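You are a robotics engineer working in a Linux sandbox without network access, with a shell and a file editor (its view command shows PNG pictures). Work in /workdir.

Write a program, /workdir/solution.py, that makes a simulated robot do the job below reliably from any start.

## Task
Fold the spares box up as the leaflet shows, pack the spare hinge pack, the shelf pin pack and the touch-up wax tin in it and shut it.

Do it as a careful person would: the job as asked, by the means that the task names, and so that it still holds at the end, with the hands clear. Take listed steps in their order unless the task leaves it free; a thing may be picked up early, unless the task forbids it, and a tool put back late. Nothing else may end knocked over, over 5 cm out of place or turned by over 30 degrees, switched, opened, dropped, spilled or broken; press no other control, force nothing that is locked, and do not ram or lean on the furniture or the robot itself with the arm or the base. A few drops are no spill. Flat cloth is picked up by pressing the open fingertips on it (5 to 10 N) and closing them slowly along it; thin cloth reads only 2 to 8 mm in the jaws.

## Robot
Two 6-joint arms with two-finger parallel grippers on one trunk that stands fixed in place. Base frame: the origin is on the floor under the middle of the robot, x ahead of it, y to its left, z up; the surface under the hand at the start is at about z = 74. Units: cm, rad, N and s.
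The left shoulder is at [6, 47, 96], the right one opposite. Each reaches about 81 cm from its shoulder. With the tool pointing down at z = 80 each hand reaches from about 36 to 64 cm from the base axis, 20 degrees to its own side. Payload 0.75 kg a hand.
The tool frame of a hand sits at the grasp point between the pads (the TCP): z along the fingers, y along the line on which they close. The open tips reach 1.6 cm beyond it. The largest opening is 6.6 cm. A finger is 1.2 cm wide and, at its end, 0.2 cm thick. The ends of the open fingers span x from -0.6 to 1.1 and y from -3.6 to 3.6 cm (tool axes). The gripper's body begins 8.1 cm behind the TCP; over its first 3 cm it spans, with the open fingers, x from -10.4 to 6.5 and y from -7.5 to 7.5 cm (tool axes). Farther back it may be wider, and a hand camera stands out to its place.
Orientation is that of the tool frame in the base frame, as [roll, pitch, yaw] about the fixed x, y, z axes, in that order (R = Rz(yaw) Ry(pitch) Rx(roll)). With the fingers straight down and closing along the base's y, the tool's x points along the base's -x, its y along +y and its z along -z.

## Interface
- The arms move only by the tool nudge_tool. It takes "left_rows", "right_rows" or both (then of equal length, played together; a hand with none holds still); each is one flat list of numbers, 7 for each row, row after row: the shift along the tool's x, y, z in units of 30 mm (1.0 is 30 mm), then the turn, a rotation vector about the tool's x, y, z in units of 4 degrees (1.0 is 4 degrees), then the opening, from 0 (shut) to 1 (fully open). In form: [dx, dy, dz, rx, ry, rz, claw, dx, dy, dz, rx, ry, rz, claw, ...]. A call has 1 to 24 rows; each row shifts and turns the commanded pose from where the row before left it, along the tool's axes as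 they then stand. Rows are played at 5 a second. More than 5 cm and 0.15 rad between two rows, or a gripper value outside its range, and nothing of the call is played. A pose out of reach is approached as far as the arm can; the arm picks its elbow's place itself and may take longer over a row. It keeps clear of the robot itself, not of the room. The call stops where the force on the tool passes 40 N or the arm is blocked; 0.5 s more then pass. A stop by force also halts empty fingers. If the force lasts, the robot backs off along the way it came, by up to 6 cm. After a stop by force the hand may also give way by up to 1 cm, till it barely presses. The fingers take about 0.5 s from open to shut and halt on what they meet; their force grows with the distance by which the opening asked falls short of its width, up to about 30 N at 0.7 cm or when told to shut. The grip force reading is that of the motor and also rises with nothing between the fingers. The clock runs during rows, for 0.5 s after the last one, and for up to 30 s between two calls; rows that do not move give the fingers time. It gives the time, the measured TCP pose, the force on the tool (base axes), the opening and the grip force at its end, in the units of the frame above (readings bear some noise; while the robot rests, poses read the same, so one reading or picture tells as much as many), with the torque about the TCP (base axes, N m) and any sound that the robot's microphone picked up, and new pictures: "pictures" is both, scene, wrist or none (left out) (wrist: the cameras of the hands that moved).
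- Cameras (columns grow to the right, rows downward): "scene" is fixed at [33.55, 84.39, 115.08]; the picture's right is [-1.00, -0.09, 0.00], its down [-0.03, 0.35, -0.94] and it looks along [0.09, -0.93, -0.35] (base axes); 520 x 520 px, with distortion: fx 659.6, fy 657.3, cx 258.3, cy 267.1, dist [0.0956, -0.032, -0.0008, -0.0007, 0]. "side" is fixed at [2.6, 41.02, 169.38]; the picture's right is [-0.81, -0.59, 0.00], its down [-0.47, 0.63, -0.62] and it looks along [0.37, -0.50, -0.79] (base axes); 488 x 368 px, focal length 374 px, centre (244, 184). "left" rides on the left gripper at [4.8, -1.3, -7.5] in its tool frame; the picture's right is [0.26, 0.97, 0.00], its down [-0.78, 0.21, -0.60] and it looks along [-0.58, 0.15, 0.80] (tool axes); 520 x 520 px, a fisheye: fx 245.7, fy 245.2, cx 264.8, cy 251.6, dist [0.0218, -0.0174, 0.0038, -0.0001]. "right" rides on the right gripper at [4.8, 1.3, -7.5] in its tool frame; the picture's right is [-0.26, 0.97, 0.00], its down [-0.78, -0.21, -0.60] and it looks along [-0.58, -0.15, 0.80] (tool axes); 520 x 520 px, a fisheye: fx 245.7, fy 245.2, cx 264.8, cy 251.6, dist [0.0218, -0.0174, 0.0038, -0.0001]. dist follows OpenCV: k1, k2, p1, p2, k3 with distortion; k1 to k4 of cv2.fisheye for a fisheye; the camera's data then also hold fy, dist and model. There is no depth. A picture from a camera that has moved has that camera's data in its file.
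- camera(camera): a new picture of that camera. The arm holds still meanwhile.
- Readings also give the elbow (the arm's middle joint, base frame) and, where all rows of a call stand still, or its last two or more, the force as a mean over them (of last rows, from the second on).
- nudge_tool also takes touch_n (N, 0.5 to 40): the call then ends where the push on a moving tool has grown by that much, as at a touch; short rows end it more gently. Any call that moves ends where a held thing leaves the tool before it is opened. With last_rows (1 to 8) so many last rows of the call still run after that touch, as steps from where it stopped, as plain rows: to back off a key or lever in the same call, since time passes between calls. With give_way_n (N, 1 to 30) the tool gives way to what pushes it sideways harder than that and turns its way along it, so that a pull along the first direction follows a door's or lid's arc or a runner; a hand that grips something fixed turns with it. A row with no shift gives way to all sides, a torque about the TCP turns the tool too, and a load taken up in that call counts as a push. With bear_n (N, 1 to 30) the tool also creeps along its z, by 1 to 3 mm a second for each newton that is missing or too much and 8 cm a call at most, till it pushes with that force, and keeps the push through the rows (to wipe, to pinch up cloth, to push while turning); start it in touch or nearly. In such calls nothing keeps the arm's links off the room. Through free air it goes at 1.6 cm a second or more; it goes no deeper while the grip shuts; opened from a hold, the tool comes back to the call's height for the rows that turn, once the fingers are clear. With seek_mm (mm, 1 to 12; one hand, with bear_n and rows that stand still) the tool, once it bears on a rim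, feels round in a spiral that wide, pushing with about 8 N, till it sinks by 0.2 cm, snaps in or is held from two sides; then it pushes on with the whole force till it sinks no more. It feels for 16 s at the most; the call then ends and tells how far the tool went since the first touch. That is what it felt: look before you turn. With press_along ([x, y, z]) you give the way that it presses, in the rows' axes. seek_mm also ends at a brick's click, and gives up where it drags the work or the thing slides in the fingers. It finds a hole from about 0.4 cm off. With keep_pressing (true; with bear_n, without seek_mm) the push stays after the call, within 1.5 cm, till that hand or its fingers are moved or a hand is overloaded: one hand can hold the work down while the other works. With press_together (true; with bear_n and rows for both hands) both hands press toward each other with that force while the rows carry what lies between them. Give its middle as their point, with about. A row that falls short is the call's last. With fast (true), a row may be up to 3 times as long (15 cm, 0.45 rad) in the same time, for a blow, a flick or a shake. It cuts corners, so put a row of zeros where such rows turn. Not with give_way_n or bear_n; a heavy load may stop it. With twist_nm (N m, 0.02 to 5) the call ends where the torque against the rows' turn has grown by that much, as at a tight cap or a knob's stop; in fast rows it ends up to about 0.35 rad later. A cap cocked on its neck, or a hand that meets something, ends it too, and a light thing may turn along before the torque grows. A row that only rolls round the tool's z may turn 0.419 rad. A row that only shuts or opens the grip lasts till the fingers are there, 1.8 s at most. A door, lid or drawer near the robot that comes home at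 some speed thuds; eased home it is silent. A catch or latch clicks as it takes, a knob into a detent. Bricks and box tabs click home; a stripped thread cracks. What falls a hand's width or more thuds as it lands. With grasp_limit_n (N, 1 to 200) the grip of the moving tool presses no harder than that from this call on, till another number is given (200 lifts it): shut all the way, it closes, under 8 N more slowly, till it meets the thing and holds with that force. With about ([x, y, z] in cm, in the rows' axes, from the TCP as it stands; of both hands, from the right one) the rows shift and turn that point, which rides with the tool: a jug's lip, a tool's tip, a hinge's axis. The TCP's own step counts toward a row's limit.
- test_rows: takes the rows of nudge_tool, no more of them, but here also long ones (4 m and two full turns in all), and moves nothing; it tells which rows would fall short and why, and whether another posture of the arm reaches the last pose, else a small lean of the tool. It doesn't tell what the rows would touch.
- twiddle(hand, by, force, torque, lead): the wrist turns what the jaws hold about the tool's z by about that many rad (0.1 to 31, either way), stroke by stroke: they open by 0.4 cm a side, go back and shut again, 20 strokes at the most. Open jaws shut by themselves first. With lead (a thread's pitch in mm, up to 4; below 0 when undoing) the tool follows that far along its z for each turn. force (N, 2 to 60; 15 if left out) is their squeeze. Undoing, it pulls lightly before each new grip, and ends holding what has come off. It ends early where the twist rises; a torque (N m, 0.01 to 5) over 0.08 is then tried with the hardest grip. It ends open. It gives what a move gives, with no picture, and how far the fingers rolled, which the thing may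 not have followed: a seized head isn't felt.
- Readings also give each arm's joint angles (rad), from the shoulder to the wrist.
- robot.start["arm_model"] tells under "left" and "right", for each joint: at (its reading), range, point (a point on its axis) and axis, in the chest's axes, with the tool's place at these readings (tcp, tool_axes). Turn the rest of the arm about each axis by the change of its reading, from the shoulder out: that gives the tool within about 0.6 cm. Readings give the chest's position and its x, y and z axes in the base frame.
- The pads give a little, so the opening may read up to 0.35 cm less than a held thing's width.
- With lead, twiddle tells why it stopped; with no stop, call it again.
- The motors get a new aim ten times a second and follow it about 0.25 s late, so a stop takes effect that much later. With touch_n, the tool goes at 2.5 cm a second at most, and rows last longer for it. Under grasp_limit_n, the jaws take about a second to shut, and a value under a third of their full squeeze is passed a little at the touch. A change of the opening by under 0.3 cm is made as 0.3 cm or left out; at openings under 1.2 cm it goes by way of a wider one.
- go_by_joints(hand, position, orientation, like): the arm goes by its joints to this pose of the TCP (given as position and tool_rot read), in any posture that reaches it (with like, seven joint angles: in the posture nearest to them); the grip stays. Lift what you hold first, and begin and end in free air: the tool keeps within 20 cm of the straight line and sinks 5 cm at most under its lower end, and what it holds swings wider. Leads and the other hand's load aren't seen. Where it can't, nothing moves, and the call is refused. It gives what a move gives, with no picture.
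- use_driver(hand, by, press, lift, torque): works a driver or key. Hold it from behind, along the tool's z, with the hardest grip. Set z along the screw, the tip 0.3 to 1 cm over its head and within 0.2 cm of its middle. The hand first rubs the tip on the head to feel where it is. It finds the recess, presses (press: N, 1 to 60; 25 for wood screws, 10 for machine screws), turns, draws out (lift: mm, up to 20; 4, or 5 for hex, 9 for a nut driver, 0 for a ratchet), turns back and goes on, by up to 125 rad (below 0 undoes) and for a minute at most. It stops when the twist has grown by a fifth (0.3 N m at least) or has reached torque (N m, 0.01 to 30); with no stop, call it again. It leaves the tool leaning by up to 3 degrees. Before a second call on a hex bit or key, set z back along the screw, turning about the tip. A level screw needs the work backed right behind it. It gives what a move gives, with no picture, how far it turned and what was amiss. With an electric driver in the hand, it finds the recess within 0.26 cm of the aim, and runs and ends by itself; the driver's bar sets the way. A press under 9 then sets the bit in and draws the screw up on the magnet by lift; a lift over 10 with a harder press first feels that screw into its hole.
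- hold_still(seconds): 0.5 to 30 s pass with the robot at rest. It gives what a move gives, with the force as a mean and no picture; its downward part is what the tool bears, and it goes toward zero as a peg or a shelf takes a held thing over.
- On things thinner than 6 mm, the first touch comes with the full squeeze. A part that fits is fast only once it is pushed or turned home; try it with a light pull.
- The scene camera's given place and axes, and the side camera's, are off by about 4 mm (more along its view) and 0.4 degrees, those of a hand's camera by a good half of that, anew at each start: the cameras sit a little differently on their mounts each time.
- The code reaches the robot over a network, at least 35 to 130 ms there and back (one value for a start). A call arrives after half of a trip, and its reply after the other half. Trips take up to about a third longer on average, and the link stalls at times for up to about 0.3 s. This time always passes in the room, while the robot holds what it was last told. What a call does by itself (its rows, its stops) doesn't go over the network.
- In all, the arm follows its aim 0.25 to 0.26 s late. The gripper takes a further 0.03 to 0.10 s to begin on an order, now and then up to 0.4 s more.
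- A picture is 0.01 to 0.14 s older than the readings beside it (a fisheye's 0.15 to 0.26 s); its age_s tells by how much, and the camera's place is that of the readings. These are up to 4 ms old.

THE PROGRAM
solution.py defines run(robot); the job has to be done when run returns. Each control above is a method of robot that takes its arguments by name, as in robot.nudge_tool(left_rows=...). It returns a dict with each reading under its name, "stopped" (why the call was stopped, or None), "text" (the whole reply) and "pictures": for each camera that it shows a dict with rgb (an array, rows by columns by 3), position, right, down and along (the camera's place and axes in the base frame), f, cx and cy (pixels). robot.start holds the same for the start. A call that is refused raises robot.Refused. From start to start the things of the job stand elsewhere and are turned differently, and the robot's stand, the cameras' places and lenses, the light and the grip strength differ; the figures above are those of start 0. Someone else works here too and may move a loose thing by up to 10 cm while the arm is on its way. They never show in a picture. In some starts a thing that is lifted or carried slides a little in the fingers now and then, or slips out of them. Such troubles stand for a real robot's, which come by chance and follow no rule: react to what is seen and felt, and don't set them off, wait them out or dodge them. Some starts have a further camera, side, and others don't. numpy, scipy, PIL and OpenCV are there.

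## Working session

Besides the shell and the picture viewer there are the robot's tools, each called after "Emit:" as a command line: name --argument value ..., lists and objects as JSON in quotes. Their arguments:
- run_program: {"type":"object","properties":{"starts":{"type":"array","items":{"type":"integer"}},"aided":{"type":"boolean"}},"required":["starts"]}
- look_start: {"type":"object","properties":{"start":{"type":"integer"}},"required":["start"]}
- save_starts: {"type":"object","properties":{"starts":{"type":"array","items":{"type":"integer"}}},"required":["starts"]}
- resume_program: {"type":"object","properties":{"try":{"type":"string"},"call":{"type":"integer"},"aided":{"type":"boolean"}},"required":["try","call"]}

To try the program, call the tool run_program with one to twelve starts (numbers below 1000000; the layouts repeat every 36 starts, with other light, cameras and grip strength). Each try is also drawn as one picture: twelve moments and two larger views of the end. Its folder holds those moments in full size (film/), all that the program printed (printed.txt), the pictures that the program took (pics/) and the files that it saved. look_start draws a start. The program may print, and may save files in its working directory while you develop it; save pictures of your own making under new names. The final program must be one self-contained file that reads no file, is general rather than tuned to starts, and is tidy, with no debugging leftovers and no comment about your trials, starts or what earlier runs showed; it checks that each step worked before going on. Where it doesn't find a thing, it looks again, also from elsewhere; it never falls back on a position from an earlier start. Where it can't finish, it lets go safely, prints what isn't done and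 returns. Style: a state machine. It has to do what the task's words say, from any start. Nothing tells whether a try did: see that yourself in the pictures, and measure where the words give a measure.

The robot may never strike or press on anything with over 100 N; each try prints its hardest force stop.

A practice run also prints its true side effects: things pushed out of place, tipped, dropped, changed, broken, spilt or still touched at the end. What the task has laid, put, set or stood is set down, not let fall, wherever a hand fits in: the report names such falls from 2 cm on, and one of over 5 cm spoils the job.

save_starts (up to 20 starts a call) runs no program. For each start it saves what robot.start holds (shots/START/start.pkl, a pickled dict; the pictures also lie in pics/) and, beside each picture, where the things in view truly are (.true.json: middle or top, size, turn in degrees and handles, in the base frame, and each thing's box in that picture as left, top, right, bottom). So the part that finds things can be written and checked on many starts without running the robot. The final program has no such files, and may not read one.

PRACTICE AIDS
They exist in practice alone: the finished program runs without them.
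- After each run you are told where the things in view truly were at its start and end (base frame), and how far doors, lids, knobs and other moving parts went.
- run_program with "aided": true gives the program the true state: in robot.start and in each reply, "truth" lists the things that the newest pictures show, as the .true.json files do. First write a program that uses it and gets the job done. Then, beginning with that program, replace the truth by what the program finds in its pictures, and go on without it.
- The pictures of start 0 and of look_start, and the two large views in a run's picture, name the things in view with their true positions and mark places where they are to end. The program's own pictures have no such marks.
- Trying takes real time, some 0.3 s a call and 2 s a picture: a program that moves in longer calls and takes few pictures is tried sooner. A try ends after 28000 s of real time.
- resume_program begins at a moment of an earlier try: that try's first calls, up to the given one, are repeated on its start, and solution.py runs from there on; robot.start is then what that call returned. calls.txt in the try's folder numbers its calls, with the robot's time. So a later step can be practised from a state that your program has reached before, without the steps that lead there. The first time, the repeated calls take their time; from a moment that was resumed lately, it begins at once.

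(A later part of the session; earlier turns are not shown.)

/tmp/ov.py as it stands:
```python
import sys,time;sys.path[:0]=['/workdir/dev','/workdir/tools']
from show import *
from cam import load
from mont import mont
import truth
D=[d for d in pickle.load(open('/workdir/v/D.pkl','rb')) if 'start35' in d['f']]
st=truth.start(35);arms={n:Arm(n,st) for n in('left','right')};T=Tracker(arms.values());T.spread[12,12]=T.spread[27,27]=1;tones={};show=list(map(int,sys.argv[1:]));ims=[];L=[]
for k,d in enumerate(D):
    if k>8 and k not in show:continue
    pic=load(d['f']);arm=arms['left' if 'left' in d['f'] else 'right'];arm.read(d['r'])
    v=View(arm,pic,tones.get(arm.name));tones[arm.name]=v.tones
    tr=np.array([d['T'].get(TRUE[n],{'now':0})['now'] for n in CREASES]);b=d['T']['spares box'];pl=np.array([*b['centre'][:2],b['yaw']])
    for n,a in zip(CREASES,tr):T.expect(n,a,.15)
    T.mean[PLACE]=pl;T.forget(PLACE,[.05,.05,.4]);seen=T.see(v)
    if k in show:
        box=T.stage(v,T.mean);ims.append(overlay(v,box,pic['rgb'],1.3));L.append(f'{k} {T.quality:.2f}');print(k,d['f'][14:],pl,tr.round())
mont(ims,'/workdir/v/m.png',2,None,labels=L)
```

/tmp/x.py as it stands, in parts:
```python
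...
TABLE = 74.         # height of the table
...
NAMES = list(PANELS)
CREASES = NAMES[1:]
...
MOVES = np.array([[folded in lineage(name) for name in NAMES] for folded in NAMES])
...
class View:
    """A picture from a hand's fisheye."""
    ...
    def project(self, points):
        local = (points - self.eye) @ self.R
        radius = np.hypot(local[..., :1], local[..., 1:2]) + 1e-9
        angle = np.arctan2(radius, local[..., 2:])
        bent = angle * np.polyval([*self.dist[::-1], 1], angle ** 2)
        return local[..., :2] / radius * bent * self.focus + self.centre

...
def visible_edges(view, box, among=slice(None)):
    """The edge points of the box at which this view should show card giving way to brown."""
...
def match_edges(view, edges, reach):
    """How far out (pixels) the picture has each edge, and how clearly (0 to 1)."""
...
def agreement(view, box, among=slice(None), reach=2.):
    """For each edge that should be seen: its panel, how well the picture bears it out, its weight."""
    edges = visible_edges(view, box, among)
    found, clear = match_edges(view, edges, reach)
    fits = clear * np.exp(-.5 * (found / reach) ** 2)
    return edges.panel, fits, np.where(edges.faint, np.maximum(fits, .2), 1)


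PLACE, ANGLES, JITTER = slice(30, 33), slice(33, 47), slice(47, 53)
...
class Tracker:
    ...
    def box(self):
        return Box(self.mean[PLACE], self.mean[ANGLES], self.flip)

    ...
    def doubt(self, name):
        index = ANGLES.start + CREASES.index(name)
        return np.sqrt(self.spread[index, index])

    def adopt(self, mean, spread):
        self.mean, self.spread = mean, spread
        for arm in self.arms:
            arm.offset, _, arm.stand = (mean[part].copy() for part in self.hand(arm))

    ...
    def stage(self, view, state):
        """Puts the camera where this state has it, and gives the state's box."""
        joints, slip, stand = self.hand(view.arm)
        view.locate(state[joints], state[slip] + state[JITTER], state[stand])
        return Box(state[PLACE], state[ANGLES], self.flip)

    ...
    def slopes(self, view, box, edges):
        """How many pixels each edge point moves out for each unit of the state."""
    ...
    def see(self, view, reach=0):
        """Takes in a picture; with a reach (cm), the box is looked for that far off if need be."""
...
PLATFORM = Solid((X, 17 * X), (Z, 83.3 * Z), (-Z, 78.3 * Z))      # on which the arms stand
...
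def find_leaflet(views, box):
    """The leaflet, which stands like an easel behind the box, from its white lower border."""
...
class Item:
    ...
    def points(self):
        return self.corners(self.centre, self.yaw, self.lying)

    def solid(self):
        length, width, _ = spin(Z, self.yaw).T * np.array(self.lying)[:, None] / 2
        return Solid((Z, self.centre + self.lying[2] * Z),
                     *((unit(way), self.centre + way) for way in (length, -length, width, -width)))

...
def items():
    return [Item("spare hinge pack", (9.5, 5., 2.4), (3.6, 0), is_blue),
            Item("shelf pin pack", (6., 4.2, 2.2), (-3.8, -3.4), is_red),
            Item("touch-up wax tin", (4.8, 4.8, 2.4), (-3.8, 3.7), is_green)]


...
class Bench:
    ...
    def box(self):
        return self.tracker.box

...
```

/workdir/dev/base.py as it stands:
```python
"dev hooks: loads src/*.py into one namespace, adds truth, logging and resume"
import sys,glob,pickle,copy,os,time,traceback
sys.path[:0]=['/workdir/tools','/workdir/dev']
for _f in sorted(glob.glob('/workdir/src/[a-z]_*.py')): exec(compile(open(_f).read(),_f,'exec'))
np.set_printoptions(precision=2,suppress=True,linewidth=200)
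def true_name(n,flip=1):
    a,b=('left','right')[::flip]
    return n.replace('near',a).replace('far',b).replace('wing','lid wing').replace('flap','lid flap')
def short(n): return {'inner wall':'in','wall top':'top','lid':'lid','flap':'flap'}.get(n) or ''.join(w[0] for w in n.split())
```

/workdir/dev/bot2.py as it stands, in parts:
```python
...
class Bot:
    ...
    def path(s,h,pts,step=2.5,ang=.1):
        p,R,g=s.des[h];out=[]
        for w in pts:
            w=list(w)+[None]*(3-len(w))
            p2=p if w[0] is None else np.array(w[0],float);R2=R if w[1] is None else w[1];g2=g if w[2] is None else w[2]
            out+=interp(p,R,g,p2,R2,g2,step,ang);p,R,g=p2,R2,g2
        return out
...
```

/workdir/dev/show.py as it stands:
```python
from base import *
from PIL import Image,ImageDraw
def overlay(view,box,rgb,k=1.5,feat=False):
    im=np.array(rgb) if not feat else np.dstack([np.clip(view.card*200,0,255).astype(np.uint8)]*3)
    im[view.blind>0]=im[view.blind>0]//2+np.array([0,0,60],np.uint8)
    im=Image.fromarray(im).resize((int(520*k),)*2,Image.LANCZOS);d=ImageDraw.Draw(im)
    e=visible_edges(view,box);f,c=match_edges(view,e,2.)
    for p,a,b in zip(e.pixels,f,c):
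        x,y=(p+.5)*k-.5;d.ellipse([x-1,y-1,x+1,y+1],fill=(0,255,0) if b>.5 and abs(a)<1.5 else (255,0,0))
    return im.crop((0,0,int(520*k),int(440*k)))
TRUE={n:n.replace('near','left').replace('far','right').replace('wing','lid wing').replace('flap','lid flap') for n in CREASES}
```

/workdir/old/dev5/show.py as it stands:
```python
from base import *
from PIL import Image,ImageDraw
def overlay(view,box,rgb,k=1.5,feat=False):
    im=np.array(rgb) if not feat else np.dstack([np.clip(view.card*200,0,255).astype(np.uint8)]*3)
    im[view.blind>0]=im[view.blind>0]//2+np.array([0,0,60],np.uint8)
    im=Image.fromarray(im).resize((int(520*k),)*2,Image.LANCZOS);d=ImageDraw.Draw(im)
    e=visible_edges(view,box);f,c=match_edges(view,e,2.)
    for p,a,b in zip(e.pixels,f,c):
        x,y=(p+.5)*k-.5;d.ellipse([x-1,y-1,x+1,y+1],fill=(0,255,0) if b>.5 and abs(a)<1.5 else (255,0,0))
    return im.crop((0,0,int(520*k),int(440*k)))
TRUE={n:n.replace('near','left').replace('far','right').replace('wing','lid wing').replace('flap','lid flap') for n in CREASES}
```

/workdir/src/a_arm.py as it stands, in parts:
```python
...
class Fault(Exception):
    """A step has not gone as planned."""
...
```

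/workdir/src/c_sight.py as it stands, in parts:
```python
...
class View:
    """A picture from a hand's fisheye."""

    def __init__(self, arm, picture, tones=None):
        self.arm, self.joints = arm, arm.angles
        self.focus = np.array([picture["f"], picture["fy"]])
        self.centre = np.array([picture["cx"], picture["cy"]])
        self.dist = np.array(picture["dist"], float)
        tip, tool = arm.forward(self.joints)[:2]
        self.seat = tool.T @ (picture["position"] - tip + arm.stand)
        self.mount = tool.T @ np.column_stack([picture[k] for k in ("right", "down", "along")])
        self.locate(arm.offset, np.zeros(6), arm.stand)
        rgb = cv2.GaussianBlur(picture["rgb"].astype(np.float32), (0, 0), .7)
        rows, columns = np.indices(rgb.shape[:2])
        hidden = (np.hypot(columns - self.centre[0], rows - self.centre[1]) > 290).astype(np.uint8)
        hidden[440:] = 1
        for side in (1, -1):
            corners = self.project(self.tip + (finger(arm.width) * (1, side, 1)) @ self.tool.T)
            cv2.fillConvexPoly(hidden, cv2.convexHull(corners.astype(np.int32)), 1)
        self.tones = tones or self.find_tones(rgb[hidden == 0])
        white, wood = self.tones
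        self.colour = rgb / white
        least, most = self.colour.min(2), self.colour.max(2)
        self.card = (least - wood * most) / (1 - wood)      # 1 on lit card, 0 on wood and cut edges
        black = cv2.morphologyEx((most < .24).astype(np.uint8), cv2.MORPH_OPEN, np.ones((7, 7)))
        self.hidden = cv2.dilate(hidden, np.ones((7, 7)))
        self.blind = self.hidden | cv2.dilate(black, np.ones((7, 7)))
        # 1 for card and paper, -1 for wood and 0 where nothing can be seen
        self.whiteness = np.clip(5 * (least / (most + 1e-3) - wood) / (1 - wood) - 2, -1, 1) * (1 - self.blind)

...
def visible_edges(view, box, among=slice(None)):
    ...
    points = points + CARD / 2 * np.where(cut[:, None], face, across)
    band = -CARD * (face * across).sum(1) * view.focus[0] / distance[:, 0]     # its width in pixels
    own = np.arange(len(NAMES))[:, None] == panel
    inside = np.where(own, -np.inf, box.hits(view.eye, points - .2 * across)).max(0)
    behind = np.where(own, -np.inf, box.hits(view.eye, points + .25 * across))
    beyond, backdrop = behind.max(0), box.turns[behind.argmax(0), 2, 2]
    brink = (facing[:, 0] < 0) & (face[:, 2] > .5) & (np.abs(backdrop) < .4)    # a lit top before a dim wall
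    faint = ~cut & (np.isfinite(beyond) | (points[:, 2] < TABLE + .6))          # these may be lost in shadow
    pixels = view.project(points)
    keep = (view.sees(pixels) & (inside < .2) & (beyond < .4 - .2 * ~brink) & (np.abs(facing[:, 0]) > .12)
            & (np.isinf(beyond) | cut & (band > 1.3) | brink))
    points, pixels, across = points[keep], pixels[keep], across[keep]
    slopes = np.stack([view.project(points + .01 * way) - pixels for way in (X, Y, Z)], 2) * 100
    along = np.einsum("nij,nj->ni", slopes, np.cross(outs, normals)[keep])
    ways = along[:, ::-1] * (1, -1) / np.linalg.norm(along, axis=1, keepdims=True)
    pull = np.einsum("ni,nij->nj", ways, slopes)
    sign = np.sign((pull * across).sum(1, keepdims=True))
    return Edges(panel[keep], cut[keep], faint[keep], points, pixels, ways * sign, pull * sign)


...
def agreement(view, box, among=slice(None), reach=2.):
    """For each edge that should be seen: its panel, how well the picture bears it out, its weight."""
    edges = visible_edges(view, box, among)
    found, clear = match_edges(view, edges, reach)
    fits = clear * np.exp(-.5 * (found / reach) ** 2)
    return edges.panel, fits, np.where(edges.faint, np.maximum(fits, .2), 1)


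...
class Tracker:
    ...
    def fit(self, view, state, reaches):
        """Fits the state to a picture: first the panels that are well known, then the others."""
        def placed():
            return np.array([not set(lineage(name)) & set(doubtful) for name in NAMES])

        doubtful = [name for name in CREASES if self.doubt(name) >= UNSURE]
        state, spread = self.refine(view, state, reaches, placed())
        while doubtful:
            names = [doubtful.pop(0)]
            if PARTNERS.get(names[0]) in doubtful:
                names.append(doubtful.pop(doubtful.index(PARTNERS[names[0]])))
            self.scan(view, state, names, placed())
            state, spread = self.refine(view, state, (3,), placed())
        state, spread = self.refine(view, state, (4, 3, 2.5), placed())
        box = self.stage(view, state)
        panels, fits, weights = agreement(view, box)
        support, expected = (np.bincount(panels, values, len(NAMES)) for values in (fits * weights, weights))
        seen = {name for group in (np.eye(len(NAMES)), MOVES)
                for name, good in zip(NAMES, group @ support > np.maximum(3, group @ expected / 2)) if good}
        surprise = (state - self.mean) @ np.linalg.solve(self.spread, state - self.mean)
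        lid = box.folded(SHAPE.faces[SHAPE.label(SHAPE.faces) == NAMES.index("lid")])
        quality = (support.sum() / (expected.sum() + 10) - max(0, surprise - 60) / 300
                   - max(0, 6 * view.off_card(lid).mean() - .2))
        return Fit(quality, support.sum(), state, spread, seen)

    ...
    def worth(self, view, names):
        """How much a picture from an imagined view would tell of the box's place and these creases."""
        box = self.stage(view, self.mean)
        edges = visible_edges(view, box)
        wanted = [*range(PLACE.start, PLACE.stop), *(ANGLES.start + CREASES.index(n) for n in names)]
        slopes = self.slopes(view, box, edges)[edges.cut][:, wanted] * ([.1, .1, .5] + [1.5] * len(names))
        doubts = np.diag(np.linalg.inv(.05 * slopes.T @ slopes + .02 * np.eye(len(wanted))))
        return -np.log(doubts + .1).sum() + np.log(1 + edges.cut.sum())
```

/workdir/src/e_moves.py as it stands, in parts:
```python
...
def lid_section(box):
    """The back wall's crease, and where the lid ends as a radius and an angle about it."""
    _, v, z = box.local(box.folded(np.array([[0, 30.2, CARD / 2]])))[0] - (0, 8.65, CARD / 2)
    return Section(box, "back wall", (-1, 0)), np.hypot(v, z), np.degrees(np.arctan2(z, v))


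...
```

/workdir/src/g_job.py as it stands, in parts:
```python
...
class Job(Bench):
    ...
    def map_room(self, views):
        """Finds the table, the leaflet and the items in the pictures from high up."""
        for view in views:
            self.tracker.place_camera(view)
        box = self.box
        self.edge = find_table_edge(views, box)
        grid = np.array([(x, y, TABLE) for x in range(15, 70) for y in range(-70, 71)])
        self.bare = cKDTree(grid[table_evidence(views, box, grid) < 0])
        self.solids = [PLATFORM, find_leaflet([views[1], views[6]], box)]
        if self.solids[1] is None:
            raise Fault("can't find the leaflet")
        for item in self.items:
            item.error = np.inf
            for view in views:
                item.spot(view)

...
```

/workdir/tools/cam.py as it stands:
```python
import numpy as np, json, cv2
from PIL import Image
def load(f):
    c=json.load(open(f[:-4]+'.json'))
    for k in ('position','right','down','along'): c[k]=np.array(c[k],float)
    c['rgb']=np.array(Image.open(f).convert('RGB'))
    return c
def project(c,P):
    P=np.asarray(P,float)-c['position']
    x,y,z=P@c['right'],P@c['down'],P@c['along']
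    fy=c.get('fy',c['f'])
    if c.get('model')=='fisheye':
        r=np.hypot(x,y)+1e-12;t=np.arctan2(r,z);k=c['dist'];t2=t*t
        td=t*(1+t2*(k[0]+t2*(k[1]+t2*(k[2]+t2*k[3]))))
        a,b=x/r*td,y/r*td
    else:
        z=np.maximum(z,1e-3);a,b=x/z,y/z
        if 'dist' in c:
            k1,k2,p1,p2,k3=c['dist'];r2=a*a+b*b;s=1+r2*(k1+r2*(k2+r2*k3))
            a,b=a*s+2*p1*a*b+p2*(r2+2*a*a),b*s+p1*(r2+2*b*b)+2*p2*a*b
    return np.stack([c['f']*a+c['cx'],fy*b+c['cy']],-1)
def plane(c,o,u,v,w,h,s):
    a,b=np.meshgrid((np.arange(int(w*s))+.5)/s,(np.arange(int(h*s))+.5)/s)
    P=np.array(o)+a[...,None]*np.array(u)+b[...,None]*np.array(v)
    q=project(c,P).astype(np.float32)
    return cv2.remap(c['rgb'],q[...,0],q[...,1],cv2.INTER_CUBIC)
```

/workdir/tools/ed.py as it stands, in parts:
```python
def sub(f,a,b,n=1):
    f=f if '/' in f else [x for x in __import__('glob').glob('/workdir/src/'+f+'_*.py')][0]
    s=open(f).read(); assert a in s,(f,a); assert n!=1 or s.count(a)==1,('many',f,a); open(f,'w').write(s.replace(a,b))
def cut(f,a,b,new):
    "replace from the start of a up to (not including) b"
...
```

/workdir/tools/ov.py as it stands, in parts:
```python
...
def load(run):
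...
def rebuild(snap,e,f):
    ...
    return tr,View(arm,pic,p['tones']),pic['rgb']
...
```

View /workdir/v/ov.png

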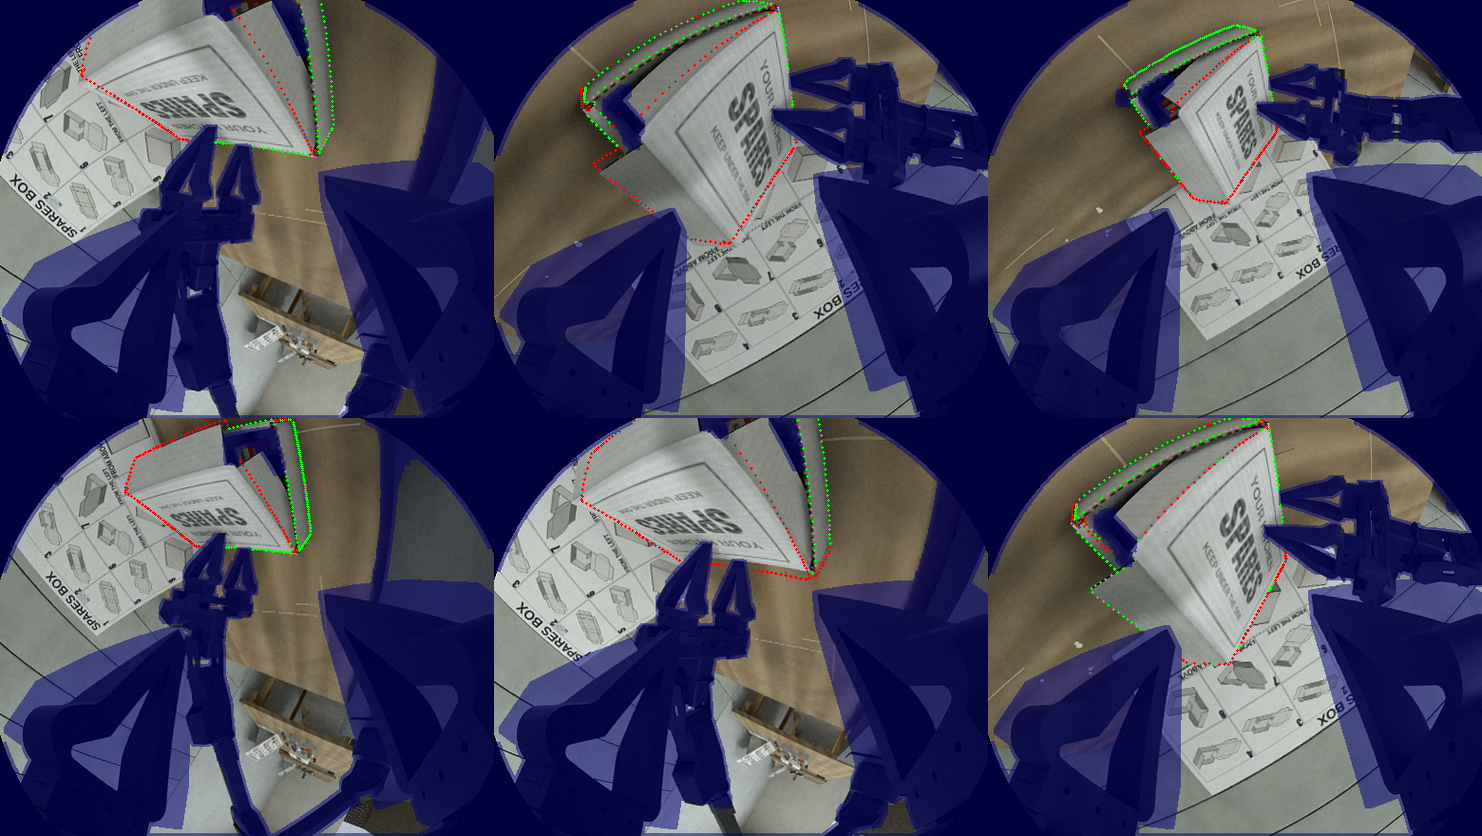

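```bash
cd /workdir && cat src/d_room.py; sed -n 95,174p src/b_box.py; cat tools/reg.py
```

```text
# ---------------------------------------------------------------------------------- the room

STILL = np.zeros((1, 3))


class Solid:
    """A convex obstacle: what lies behind all of its faces, each given by a normal and a point."""

    def __init__(self, *faces):
        self.normals = np.array([normal for normal, _ in faces])
        self.offsets = np.array([normal @ point for normal, point in faces])

    def gap(self, points, shifts=STILL):
        """The least distance of the points, for each shift of them."""
        inside = (self.normals @ points.T).astype(np.float32)[:, None]
        moved = (shifts @ self.normals.T - self.offsets).astype(np.float32).T[..., None]
        return (inside + moved).max(0).min(1, initial=99)


PLATFORM = Solid((X, 17 * X), (Z, 83.3 * Z), (-Z, 78.3 * Z))      # on which the arms stand

# corners of the gripper's rail, wrist, fisheye and camera mount, in tool axes from the tips
BODY = np.array([(x, y, -up) for xs, ys, ups in (
    ((-2.3, 2.3), (-7.5, -3.7, 3.7, 7.5), (9.1, 11.4)), ((-3.5, 3.5), (-4, 4), (15, 22)),
    ((6.5,), (-3, 3), (8.2, 12)), ((-5, -11), (-3, 3), (12.6, 16.6)))
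    for x in xs for y in ys for up in ups])
NOTHING = np.zeros((0, 3))


def hand_points(poses, cargo=NOTHING):
    return np.vstack([pose.p + np.vstack([finger(pose.w), finger(pose.w) * (1, -1, 1), BODY, cargo]) @ pose.R.T
                      for pose in poses])


def table_evidence(views, box, points):
    """How white (1) or wooden (-1) these points look on the whole, leaving the box aside."""
    total = count = 0
    for view in views:
        value = view.read(view.whiteness, view.project(points), order=0)
        value *= np.isinf(box.hits(view.eye, points).max(0))
        total, count = total + value, count + (value != 0)
    return total / np.maximum(count, 1)


def find_table_edge(views, box):
    """What lies short of the table's near edge, as an obstacle to anything that needs the table."""
    points = np.array([(x, y, TABLE) for x in np.arange(12, 40, .5) for y in np.arange(-40, 41, 2.)])
    white = table_evidence(views, box, points)
    white[SHAPE.label(box.local(points)) >= 0] = -1
    ways = [spin(Z, yaw) @ X for yaw in np.arange(-24, 25, 1.5)]
    _, way, x = max(((np.sum(white[(points - x * X) @ way < 0]), way, x)
                     for way in ways for x in np.arange(6, 38, .5)), key=lambda edge: edge[0])
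    return Solid((way, x * X))


def find_leaflet(views, box):
    """The leaflet, which stands like an easel behind the box, from its white lower border."""
    across = np.linspace(-20, 20, 21)
    inside = [(h * .4, s, h) for s in across for h in (.4, 1.)] + \
             [(h * .4, s, h) for s in (-20.3, 20.3) for h in range(2, 12)]
    outside = [(d, s, 0) for s in across for d in (-.5, -1.5)] + \
              [(h * .4, s, h) for s in (-22.5, 22.5) for h in np.arange(.5, 5.5, .5)]
    points = np.array(inside + outside)
    signs = np.repeat([1, -1], [len(inside), len(outside)])
    images = []
    for view in views:
        blank = np.zeros(view.blind.shape, np.uint8)
        for k, panel in enumerate(PANELS.values()):
            corners = np.column_stack([panel.outline, 0 * panel.outline[:, 0]])
            cv2.fillPoly(blank, [view.project(corners @ box.turns[k].T + box.shifts[k]).astype(np.int32)], 1)
        images.append(np.where(cv2.dilate(blank, np.ones((5, 5))), -1, view.whiteness))
    best = np.array([64., 0, 0])
    for reach, steps in (((22, 30, 32), (1.5, 3, 4)), ((1.5, 3, 4), (.3, .6, .8))):
        xs, ys, yaws = (np.arange(c - r, c + r + .01, s) for c, r, s in zip(best, reach, steps))
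        feet = np.array([(x, y, TABLE) for x in xs for y in ys])
        scores = np.array([sum(view.read(image, view.project(feet[:, None] + points @ spin(Z, yaw).T), order=0)
                               for view, image in zip(views, images)) @ signs for yaw in yaws])
        yaw, foot = np.unravel_index(scores.argmax(), scores.shape)
        best = np.array([*feet[foot, :2], yaws[yaw]])
    if scores.max() < .3 * len(points) * len(views):
        return None
    foot, (back, along, _) = np.array([*best[:2], TABLE]), spin(Z, best[2]).T
    return Solid((Z * sin(19) - back * cos(19), foot), (along, foot + 21.5 * along),
                 (-along, foot - 21.5 * along), (back, foot + 20 * back), (Z, foot + 27 * Z))


class Item:
    """A thing to be packed: its looks, its place in the box and where it was last seen."""

    def __init__(self, name, size, berth, tint):
        self.name, self.size, self.berth, self.tint = name, size, berth, tint
        self.round = size[0] == size[1]
        self.centre, self.yaw, self.lying, self.error = None, 0., size, np.inf

    def corners(self, centre, yaw, lying, lowest=0.):
        """The corners of the item, standing on `centre` with this length, width and height."""
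        plan = [(x, y) for x in (-1, 1) for y in (-1, 1)]
        if self.round:
            plan = [(cos(a), sin(a)) for a in range(0, 360, 20)]
        points = np.array([(x / 2, y / 2, z) for x, y in plan for z in (lowest, 1)])
        return centre + (points * lying) @ spin(Z, yaw).T

    def points(self):
        return self.corners(self.centre, self.yaw, self.lying)

    def solid(self):
        length, width, _ = spin(Z, self.yaw).T * np.array(self.lying)[:, None] / 2
        return Solid((Z, self.centre + self.lying[2] * Z),
                     *((unit(way), self.centre + way) for way in (length, -length, width, -width)))

    def outlines(self, view):
        """The convex outlines (pixels) of the patches of the item's colour."""
        shades = np.log(view.colour + .03).transpose(2, 0, 1)
        mask = (self.tint(*shades) & (view.hidden == 0)).astype(np.uint8)
        mask = cv2.morphologyEx(mask, cv2.MORPH_CLOSE, np.ones((5, 5)))
        patches = cv2.findContours(mask, cv2.RETR_EXTERNAL, cv2.CHAIN_APPROX_SIMPLE)[0]
        hulls = sorted(map(cv2.convexHull, patches), key=cv2.contourArea)[-3:]
        return [hull[:, 0].astype(float) for hull in hulls if cv2.contourArea(hull) > 60]

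    def sighting(self, view):
        """The best fit of the item's shape to a patch: error (cm), centre, yaw and how it lies.

        Blur shrinks a patch a little all round, and glare or a finger may take a corner off it.
        """
        ways = np.array([(cos(a), sin(a)) for a in range(0, 360, 15)]).T
        length, width, height = self.size
        shapes = [(self.size, 0, 0), (self.size, 1, 0)] if self.round else \
            [(self.size, 0, 0), ((length, height, width), 0, .05), ((width, height, length), 0, .05)]
        best = np.inf, None, 0, None
        for outline in self.outlines(view):
            flat = view.on_plane(outline, TABLE + height)
            middle, (a, b), yaw = cv2.minAreaRect(flat[:, :2].astype(np.float32))
            if not (12 < middle[0] < 90 and abs(middle[1]) < 75 and max(a, b) < 2.5 * length):
                continue
            scale = np.linalg.norm(view.eye - flat.mean(0)) / view.focus[0]
            for lying, lowest, odds in shapes:
                def excess(place):
                    corners = self.corners(np.array([*place[:2], TABLE]), place[2], lying, lowest)
                    pixels = (view.project(corners) @ ways).max(0) - (outline @ ways).max(0)
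                    return scale * (pixels - np.clip(np.median(pixels), 0, 3))

                def misfit(place):
                    gaps = excess(place)
                    return np.minimum(gaps, .2 * np.arctan(gaps / .2))

                for start in (yaw, yaw + 90)[:1 if self.round else 2]:
                    fit = least_squares(misfit, [*middle, start], x_scale=[1, 1, 10], max_nfev=20)
                    gaps = np.sort(excess(fit.x))
                    error = np.sqrt(np.mean(gaps[:18] ** 2)) + .02 * gaps[-1] + odds
                    if error < best[0]:
                        best = error, np.array([*fit.x[:2], TABLE]), fit.x[2], lying
        return best

    def stays(self, view):
        """Whether the picture shows the item's top where it was last seen."""
        top = view.project(self.corners(self.centre, self.yaw, np.subtract(self.lying, (1.8, 1.8, 0)), 1))
        return any(all(cv2.pointPolygonTest(outline.astype(np.float32), tuple(pixel), False) > 0 for pixel in top)
                   for outline in self.outlines(view))

    def spot(self, view):
        """Notes the item's place if the picture shows it better than the pictures before."""
        sighting = self.sighting(view)
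        if sighting[0] < min(self.error, .9):
            self.error, self.centre, self.yaw, self.lying = sighting


def is_blue(red, green, blue):
    return (red < green - .12) & (blue > green + .12)


def is_red(red, green, blue):
    return red > green + .42


def is_green(red, green, blue):
    return (red + blue < 2 * green - .17) & (np.abs(red - blue) < .2) & (green > -1.7)


def items():
    return [Item("spare hinge pack", (9.5, 5., 2.4), (3.6, 0), is_blue),
            Item("shelf pin pack", (6., 4.2, 2.2), (-3.8, -3.4), is_red),
            Item("touch-up wax tin", (4.8, 4.8, 2.4), (-3.8, 3.7), is_green)]
    def __init__(self, place, angles, flip):
        self.place, self.flip = np.array(place, float), flip
        self.angles = dict(zip(CREASES, map(float, angles)))
        self.origin = np.array([place[0], place[1], TABLE])
        self.R = spin(Z, place[2]) * [1, flip, 1]
        frames = {}
        for name, panel in PANELS.items():
            R, p = frames.get(panel.parent, (np.eye(3), np.zeros(3)))
            fold = spin(np.cross(panel.out, Z), self.angles.get(name, 0))
            frames[name] = R @ fold, p + R @ (panel.crease - fold @ panel.crease)
        self.turns = np.array([self.R @ R for R, _ in frames.values()])
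        self.shifts = np.array([self.origin + self.R @ p for _, p in frames.values()])

    def __getitem__(self, name):
        return self.angles[name]

    def moved(self, place):
        return Box(place, self.angles.values(), self.flip)

    def bent(self, angles):
        return Box(self.place, {**self.angles, **angles}.values(), self.flip)

    def at(self, u, v, z=0.):
        return self.origin + self.R @ [u, v, z]

    def way(self, u, v, z=0.):
        return self.R @ [u, v, z]

    def local(self, points):
        return (points - self.origin) @ self.R

    def hand(self, u, v, z, camera, lean=0., w=0.):
        """A hand with its fingers down, leaning away from its camera's side by `lean`."""
        side = self.way(*camera)
        return Pose(self.at(u, v, z), axes(side * sin(lean) - Z * cos(lean), side), w)

    def folded(self, points):
        """Where points of the flat blank now are."""
        panel = SHAPE.label(points)
        return np.einsum("nij,nj->ni", self.turns[panel], points) + self.shifts[panel]

    def cloud(self):
        """Points all over the card."""
        return np.vstack([self.rim()[0][::2], self.folded(SHAPE.faces)])

    def rim(self):
        """Where the edge points now are, their ways out of their panels, and the panels' normals."""
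        turns = self.turns[SHAPE.panel]
        return (np.einsum("nij,nj->ni", turns, SHAPE.points) + self.shifts[SHAPE.panel],
                np.einsum("nij,nj->ni", turns, SHAPE.outs), turns[:, :, 2])

    def hits(self, eye, points):
        """For each panel and point, how far before the point the eye's ray meets that panel."""
        start = np.einsum("kji,kj->ki", self.turns, eye - self.shifts)
        rays = (points - eye) @ self.turns
        t = (CARD / 2 - start[:, 2:]) / (rays[..., 2] + 1e-9)
        met = SHAPE.label(start[:, None] + t[..., None] * rays) == np.arange(len(NAMES))[:, None]
        return np.where(met & (t > 0), (1 - t) * np.linalg.norm(points - eye, axis=1), -np.inf)


class Section:
    """A crease seen end on: x runs out of the box and z up, from the table under the crease."""

    def __init__(self, box, name, camera, along=0.):
        panel = PANELS[name]
        self.out, self.camera = box.way(*panel.out), box.way(*camera)
        self.origin = box.at(*panel.crease[:2]) + along * self.camera
        line = panel.crease + along * np.array([*camera, 0]) + np.outer(span(0, 17, .05), panel.out)
        self.length = .05 * (SHAPE.label(line) == NAMES.index(name)).sum()

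    def way(self, angle):
        return self.out * cos(angle) + Z * sin(angle)

    def at(self, x, z):
        return self.origin + self.out * x + Z * z

    def hand(self, p, roll, w=0., finger=0):
        """A hand rolled inwards about the crease, with the middle (0), the inner (-1) or the
        outer (1) fingertip at p."""
        return Pose(p - finger * self.way(roll) * w / 2, axes(-self.way(roll + 90), self.camera), w)
"python3 tools/reg.py RUN... : refit all logged pictures from their logged priors"
import sys;sys.path[:0]=['/workdir/tools']
from ov import *
for run in sys.argv[1:]:
    snap,P=load(run);Q=[];E=[];A=[];bad=[]
    for c,(e,f) in P.items():
        tr,v,rgb=rebuild(snap,e,f)
        if tr.spread[30,30]>50 or 'spares box' not in e['T']: continue
        ok=tr.see(v);Q.append(tr.quality);b=tr.box;t=e['T']['spares box']
        if ok:
            E.append([b.place[0]-t['centre'][0],b.place[1]-t['centre'][1],(b.place[2]-t['yaw']+90)%180-90])
            errs=[b[n]-e['T'][true_name(n,b.flip)]['now'] for n in CREASES if true_name(n,b.flip) in e['T'] and tr.doubt(n)<2 and n not in('wall top','inner wall')];A+=errs
        else: bad.append(f'{c}:{tr.quality:.2f}')
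    print(run,len(Q),'q %.2f'%np.mean(Q),'sd',np.std(E,0),'angles rms %.1f'%np.sqrt(np.mean(np.square(A))),'bad',*bad)
```

```bash
cd /workdir && (python3 tools/reg.py 130_start172 125_start158 130_start173 130_start177 > /tmp/reg_before.txt 2>&1 &) ; sleep 8; cat tools/ed.py; grep -n "View(" -r src dev/drv.py tools/*.py | cut -c1-200; nproc
```

```text
def sub(f,a,b,n=1):
    f=f if '/' in f else [x for x in __import__('glob').glob('/workdir/src/'+f+'_*.py')][0]
    s=open(f).read(); assert a in s,(f,a); assert n!=1 or s.count(a)==1,('many',f,a); open(f,'w').write(s.replace(a,b))
def cut(f,a,b,new):
    "replace from the start of a up to (not including) b"
    f=f if '/' in f else [x for x in __import__('glob').glob('/workdir/src/'+f+'_*.py')][0]
    s=open(f).read(); assert s.count(a)==1,('count',s.count(a),a); i=s.index(a); k=s.index(b,i+1) if b else len(s); open(f,'w').write(s[:i]+new+s[k:])
src/f_bench.py:168:        self.views[hand] = View(hand, picture, hand in self.views and self.views[hand].tones)
tools/ov.py:16:    return tr,View(arm,pic,p['tones']),pic['rgb']
2
```

```bash
cd /workdir && sleep 45; cat /tmp/reg_before.txt; PYTHONPATH=tools python3 - <<'E'
from ed import *
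sub('d','''        return (inside + moved).max(0).min(1, initial=99)
''','''        return (inside + moved).max(0).min(1, initial=99)

    def backs(self, eye, points):
        """Which of these points an eye above them sees with the solid's foot behind them."""
        feet = eye + (points - eye) * (TABLE - eye[2]) / np.minimum(points[:, 2:] - eye[2], -1)
        return (feet @ self.normals.T < self.offsets).all(1)
''')
sub('c','''    """A picture from a hand's fisheye."""

    def __init__(self, arm, picture, tones=None):
        self.arm, self.joints = arm, arm.angles
''','''    """A picture from a hand's fisheye; `backdrops` are the solids that are as white as the card."""

    def __init__(self, arm, picture, tones, backdrops):
        self.arm, self.joints, self.backdrops = arm, arm.angles, backdrops
''')
sub('c','''    pixels = view.project(points)
    keep =''','''    for solid in view.backdrops:
        faint |= solid.backs(view.eye, points)
    pixels = view.project(points)
    keep =''')
sub('c','''        edges = visible_edges(view, box)
        wanted =''','''        edges = visible_edges(view, box)
        plain = edges.cut & ~edges.faint
        wanted =''')
sub('c','''self.slopes(view, box, edges)[edges.cut][:, wanted]''','''self.slopes(view, box, edges)[plain][:, wanted]''')
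sub('c','''np.log(1 + edges.cut.sum())''','''np.log(1 + plain.sum())''')
sub('f','''View(hand, picture, hand in self.views and self.views[hand].tones)''','''View(hand, picture, hand in self.views and self.views[hand].tones, self.solids[1:])''')
sub('g','''        self.solids = [PLATFORM, find_leaflet([views[1], views[6]], box)]
        if self.solids[1] is None:
            raise Fault("can't find the leaflet")
''','''        leaflet = find_leaflet([views[1], views[6]], box)
        if leaflet is None:
            raise Fault("can't find the leaflet")
        self.solids = [PLATFORM, leaflet]
''')
E
python3 - <<'E'
import pickle,sys,glob
sys.path[:0]=['/workdir/dev']
from drv import *
s=pickle.load(open(sorted(glob.glob('/workdir/runs/130_start172/snap_*'))[0],'rb'));print(s.keys())
E
```

```text
dict_keys(['rig', 'tracker', 'items', 'solids', 'edge', 'bare', 'views', 'holders', 'packed', 'state', 'failed', 'faults', 'npics'])
```

```bash
cd /workdir && sed -i "s/View(arm,pic,p\['tones'\])/View(arm,pic,p['tones'],snap['solids'][1:])/" tools/ov.py && python3 tools/ov.py 130_start172 959 962 965 968 1130 1133; python3 tools/ov.py 125_start158 853 856 859 862 919 922; cat /tmp/reg_before.txt
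```

```text
959 True q0.65 top=76(5)/82 in=100(6)/97 lid=64(6)/60 flap=64(12)/63 nfe=90(5)/90 ffe=90(5)/90 e-0.4,-0.1,0
962 True q0.68 top=76(4)/82 in=100(6)/97 nfe=90(5)/90 ffe=90(5)/90 e-0.4,0.1,0
965 True q0.78 top=76(4)/82 in=100(6)/97 nfe=90(5)/90 ffe=90(5)/90 e-0.3,0.1,0
968 True q0.79 top=76(4)/82 in=100(6)/97 nfe=90(5)/90 ffe=90(5)/90 e-0.3,0.1,0
1130 False q0.38 top=75(5)/82 in=100(6)/97 lid=64(6)/58 flap=64(12)/63 nfe=90(6)/90 ffe=90(6)/90 e-0.4,1.0,0
1133 True q0.70 top=75(5)/82 in=100(6)/97 nfe=90(6)/90 ffe=90(6)/90 e-0.2,0.1,0
853 True q0.61 top=77(4)/84 in=100(5)/96 flap=66(12)/65 nfe=90(5)/90 ffe=90(5)/90 e0.6,-0.1,0
856 True q0.65 top=77(4)/84 in=100(5)/96 nfe=90(5)/90 ffe=90(5)/90 e0.6,-0.2,0
859 True q0.73 top=77(4)/84 in=100(5)/96 nfe=90(5)/90 ffe=90(5)/90 e0.6,-0.2,0
862 True q0.73 top=77(4)/84 in=100(5)/96 nfe=90(5)/90 ffe=90(5)/90 e0.6,-0.2,-1
919 True q0.63 top=77(5)/84 in=100(5)/96 lid=64(2)/57 flap=66(12)/65 nfe=90(5)/90 ffe=90(5)/90 e0.6,-0.2,-1
922 True q0.60 top=77(5)/84 in=100(5)/96 flap=66(12)/65 nfe=90(5)/90 ffe=90(5)/90 e0.6,-0.2,-1
```

```bash
cd /workdir && python3 tools/ov.py 125_start158 919 922 853; cat /tmp/reg_before.txt
```

```text
919 True q0.63 top=77(5)/84 in=100(5)/96 lid=64(2)/57 flap=66(12)/65 nfe=90(5)/90 ffe=90(5)/90 e0.6,-0.2,-1
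922 True q0.60 top=77(5)/84 in=100(5)/96 flap=66(12)/65 nfe=90(5)/90 ffe=90(5)/90 e0.6,-0.2,-1
853 True q0.61 top=77(4)/84 in=100(5)/96 flap=66(12)/65 nfe=90(5)/90 ffe=90(5)/90 e0.6,-0.1,0
```

View /workdir/v/ov.png

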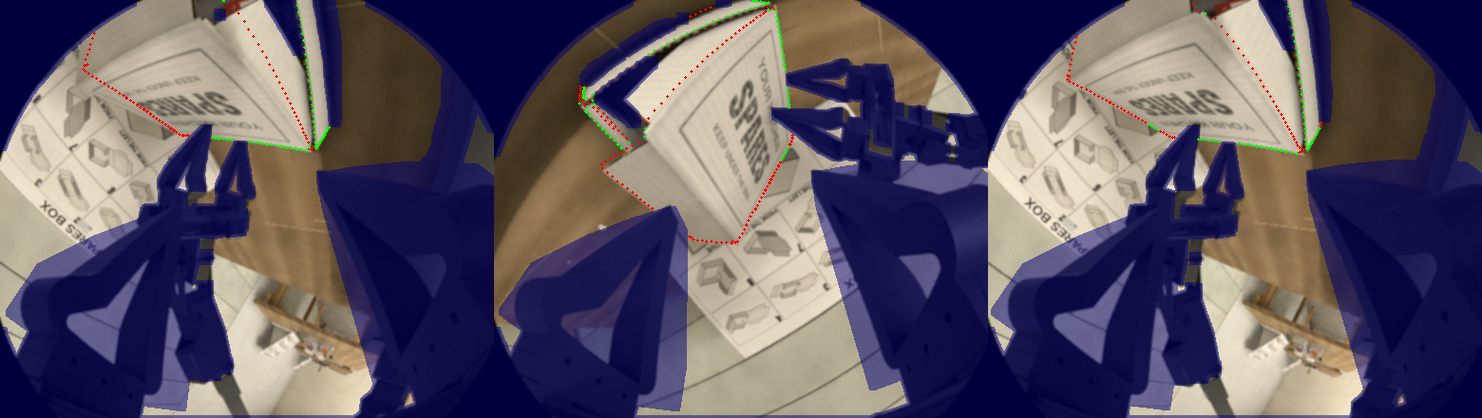

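```bash
cd /workdir && PYTHONPATH=tools python3 - <<'E'
from ed import *
sub('c','''    for solid in view.backdrops:
        faint |= solid.backs(view.eye, points)
    pixels = view.project(points)
    keep =''','''    pixels = view.project(points)
    keep =''')
sub('c','''    points, pixels, across = points[keep], pixels[keep], across[keep]
''','''    for solid in view.backdrops:
        keep &= ~solid.backs(view.eye, points)
    points, pixels, across = points[keep], pixels[keep], across[keep]
''')
sub('c','''        plain = edges.cut & ~edges.faint
''','')
sub('c','''self.slopes(view, box, edges)[plain][:, wanted]''','''self.slopes(view, box, edges)[edges.cut][:, wanted]''')
sub('c','''np.log(1 + plain.sum())''','''np.log(1 + edges.cut.sum())''')
E
python3 tools/ov.py 130_start172 959 962 965 968 1014 1017 1020 1023 1130 1133; python3 tools/ov.py 125_start158 853 856 859 862 919 922 925; cat /tmp/reg_before.txt
```

```text
959 True q0.69 top=76(5)/82 in=100(6)/97 lid=63(5)/60 flap=64(12)/63 nfe=90(5)/90 ffe=90(5)/90 e-0.4,-0.1,0
962 True q0.70 top=76(4)/82 in=100(6)/97 nfe=90(5)/90 ffe=90(5)/90 e-0.4,0.1,0
965 True q0.84 top=76(4)/82 in=100(6)/97 nfe=90(5)/90 ffe=90(5)/90 e-0.3,0.1,0
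968 True q0.84 top=76(4)/82 in=100(6)/97 nfe=90(5)/90 ffe=90(5)/90 e-0.3,0.1,0
1014 False q0.32 top=75(5)/82 in=100(6)/97 lid=64(6)/60 flap=66(12)/63 nfe=90(6)/90 ffe=90(5)/90 e-0.5,1.0,-0
1017 True q0.74 top=75(5)/82 in=100(6)/97 nfe=90(6)/90 ffe=90(5)/90 e-0.3,0.1,-0
1020 True q0.85 top=76(5)/82 in=100(6)/97 nfe=90(6)/90 ffe=90(5)/90 e-0.3,0.1,-0
1023 True q0.86 top=76(5)/82 in=100(6)/97 nfe=90(6)/90 ffe=90(5)/90 e-0.3,0.0,-0
1130 False q0.38 top=75(5)/82 in=100(6)/97 lid=64(6)/58 flap=64(12)/63 nfe=90(6)/90 ffe=90(6)/90 e-0.4,1.0,0
1133 True q0.72 top=75(5)/82 in=100(6)/97 nfe=90(6)/90 ffe=90(6)/90 e-0.2,0.1,0
853 True q0.69 top=77(4)/84 in=100(5)/96 lid=65(2)/59 flap=66(12)/65 nfe=90(5)/90 ffe=90(5)/90 e0.6,-0.1,0
856 True q0.66 top=77(4)/84 in=100(5)/96 lid=63(5)/60 flap=63(5)/65 nfe=90(5)/90 ffe=90(5)/90 e0.5,-0.2,0
859 True q0.79 top=77(4)/84 in=100(5)/96 nfe=90(5)/90 ffe=90(5)/90 e0.6,-0.2,0
862 True q0.79 top=77(4)/84 in=100(5)/96 nfe=90(5)/90 ffe=90(5)/90 e0.6,-0.2,-1
919 True q0.68 top=77(5)/84 in=100(5)/96 lid=64(2)/57 flap=66(12)/65 nfe=90(5)/90 ffe=90(5)/90 e0.6,-0.2,-1
922 True q0.63 top=77(5)/84 in=100(5)/96 flap=66(12)/65 nfe=90(5)/90 ffe=90(5)/90 e0.6,-0.2,-1
925 True q0.77 top=77(5)/84 in=100(5)/96 nfe=90(5)/90 ffe=90(5)/90 e0.6,-0.2,-1
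```

```bash
cd /workdir && cat > /tmp/t1.py <<'E'
import sys;sys.path[:0]=['/workdir/tools']
from ov import *
snap,P=load('125_start158')
for c in (919,853):
    e,f=P[c];tr,v,rgb=rebuild(snap,e,f);print('prior',tr.doubt('lid'),tr.doubt('back wall'),tr.box['lid'],tr.box['back wall'])
    tr.see(v,13);b=tr.stage(v,tr.mean);ed=visible_edges(v,b);found,clear=match_edges(v,ed,2.5)
    sl=tr.slopes(v,b,ed)[:,ANGLES.start+CREASES.index('lid')]
    for p in set(ed.panel):
        m=ed.panel==p;print(NAMES[p],m.sum(),'cut',ed.cut[m].sum(),'good',(clear[m]>.4).sum(),'info',np.sum((clear[m]*sl[m])**2).round(1))
    m=(clear>.3)&(abs(sl)>.3);print(np.column_stack([ed.panel[m],ed.pixels[m],clear[m],sl[m]]).round(1))
E
python3 /tmp/t1.py; python3 tools/ov.py 125_start158 919 853; cat /tmp/reg_before.txt; ps aux | grep reg.py | head -3
```

```text
prior 6.0 3.0 64.0 89.0
back wall 22 cut 2 good 21 info 0.0
lid 59 cut 4 good 23 info 15.2
flap 3 cut 3 good 0 info 0.0
near side 32 cut 24 good 32 info 0.0
near back ear 7 cut 1 good 6 info 0.0
far wing 6 cut 0 good 0 info 0.3
[[  5.  235.5   0.3   1.    3.9]]
prior 6.0 3.0 64.0 89.0
back wall 22 cut 2 good 20 info 0.0
lid 58 cut 4 good 23 info 14.7
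flap 2 cut 2 good 0 info 0.0
near side 34 cut 24 good 34 info 0.0
near back ear 4 cut 1 good 3 info 0.0
far wing 5 cut 0 good 0 info 0.2
[[  5.  239.9   0.4   1.    3.8]]
919 True q0.68 top=77(5)/84 in=100(5)/96 lid=64(2)/57 flap=66(12)/65 nfe=90(5)/90 ffe=90(5)/90 e0.6,-0.2,-1
853 True q0.69 top=77(4)/84 in=100(5)/96 lid=65(2)/59 flap=66(12)/65 nfe=90(5)/90 ffe=90(5)/90 e0.6,-0.1,0
agent    20043  0.0  0.0   4320  2608 ?        S    13:36   0:00 grep reg.py
```

View /workdir/v/ov.png

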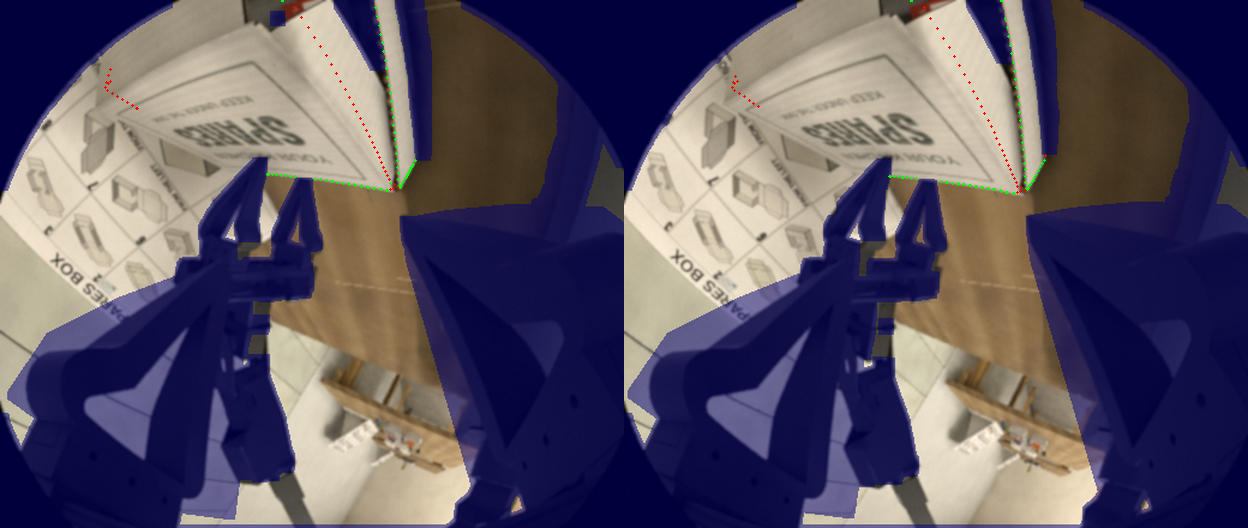

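```bash
cd /workdir && head -20 dev/drv.py | cut -c1-200; PYTHONPATH=tools python3 - <<'E'
from ed import *
sub('c','''        hidden[440:] = 1
''','''        hidden[440:] = hidden[0] = hidden[:, [0, -1]] = 1
''')
sub('c','''    """For each edge that should be seen: its panel, how well the picture bears it out, its weight."""''','''    """The edges that should be seen, how well the picture bears each out, and their weights."""''')
sub('c','''    return edges.panel, fits,''','''    return edges, fits,''')
sub('c','''        panels, fits, weights = agreement(view, box)
        support, expected = (np.bincount(panels, values, len(NAMES)) for values in (fits * weights, weights))
        seen = {name for group in (np.eye(len(NAMES)), MOVES)
                for name, good in zip(NAMES, group @ support > np.maximum(3, group @ expected / 2)) if good}
''','''        edges, fits, weights = agreement(view, box)
        support, expected = (np.bincount(edges.panel, values, len(NAMES)) for values in (fits * weights, weights))
        seen = {name for group in (np.eye(len(NAMES)), MOVES)
                for name, good in zip(NAMES, group @ support > np.maximum(3, group @ expected / 2)) if good}
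        telling = fits @ (np.abs(self.slopes(view, box, edges)[:, ANGLES]) > .1)
        seen &= {name for name, count in zip(CREASES, telling) if count > 2.5}
''')
E
cat /tmp/reg_before.txt
```

```text
"dev driver: runs the job with truth printed beside the estimates"
from base import *
import base
LOUD=False
def trace(*a):
    if LOUD: print(*a)
    with open('trace.txt','a') as f: print(*a,file=f)
class Spy:
    def __init__(s,robot): s.robot=robot;s.start=robot.start;s.Refused=robot.Refused;s.n=0;s.pics=0;s.T={};s.log=[];s.note(robot.start);s.time=robot.start['time_s']
    def note(s,r):
        s.fresh=set()
        for t in r.get('truth') or []: n=t['name'].replace('spares box ','');s.T[n]=t;s.fresh.add(n)
    def __getattr__(s,name):
        f=getattr(s.robot,name)
        def call(**kw):
            if s.log and 'arms' in s.log[-1] and hasattr(base,'JOB'):
                for h in base.JOB.rig.hands: s.log[-1]['arms'][h.name].update(aim=h.aim,command=h.command)
            r=f(**kw);s.n+=1;s.note(r);s.time=r.get('time_s',s.time)
            s.log.append(dict(kind=name,time=s.time,T=dict(s.T),r={k:v for k,v in r.items() if k not in('pictures','truth')}));return r
        return call
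```

```bash
cd /workdir && pkill -f reg.py; cat dev/base.py | cut -c1-200; cat > tools/reg2.py <<'E'
"SRC=file python3 tools/reg2.py OUT RUN... : refit logged pictures with doubtful creases"
import sys,os;sys.path[:0]=['/workdir/tools']
import ov
from ov import *
import base,inspect
out={}
for run in sys.argv[2:]:
    snap,P=load(run)
    for c,(e,f) in P.items():
        p=e['pic'];d=np.sqrt(np.diag(p['spread']))[ANGLES]
        names=[n for n,x in zip(CREASES,d) if x>=5.5 and n not in('wall top','inner wall')]
        if p['spread'][30,30]>50 or not names: continue
        tr=snap['tracker'];tr.flip=p['flip'];tr.adopt(p['mean'].copy(),p['spread'].copy())
        arm=tr.arms[p['hand']=='right'];arm.angles=p['joints'];arm.width=p['width']
        pic=json.load(open(f[:-3]+'json'));pic['rgb']=np.array(Image.open(f).convert('RGB'));pic['position']=np.array(pic['position'])
        v=View(arm,pic,p['tones'],*[snap['solids'][1:]]*('backdrops' in inspect.signature(View).parameters))
        ok=tr.see(v);b=tr.box
        for n in names:
            t=e['T'].get(true_name(n,b.flip))
            if t: out[run,c,n]=(ok,tr.quality,tr.doubt(n),b[n]-t['now'])
    pickle.dump(out,open(sys.argv[1],'wb'))
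E
```

```text
"dev hooks: loads src/*.py into one namespace, adds truth, logging and resume"
import sys,glob,pickle,copy,os,time,traceback
sys.path[:0]=['/workdir/tools','/workdir/dev']
for _f in sorted(glob.glob('/workdir/src/[a-z]_*.py')): exec(compile(open(_f).read(),_f,'exec'))
np.set_printoptions(precision=2,suppress=True,linewidth=200)
def true_name(n,flip=1):
    a,b=('left','right')[::flip]
    return n.replace('near',a).replace('far',b).replace('wing','lid wing').replace('flap','lid flap')
def short(n): return {'inner wall':'in','wall top':'top','lid':'lid','flap':'flap'}.get(n) or ''.join(w[0] for w in n.split())
```

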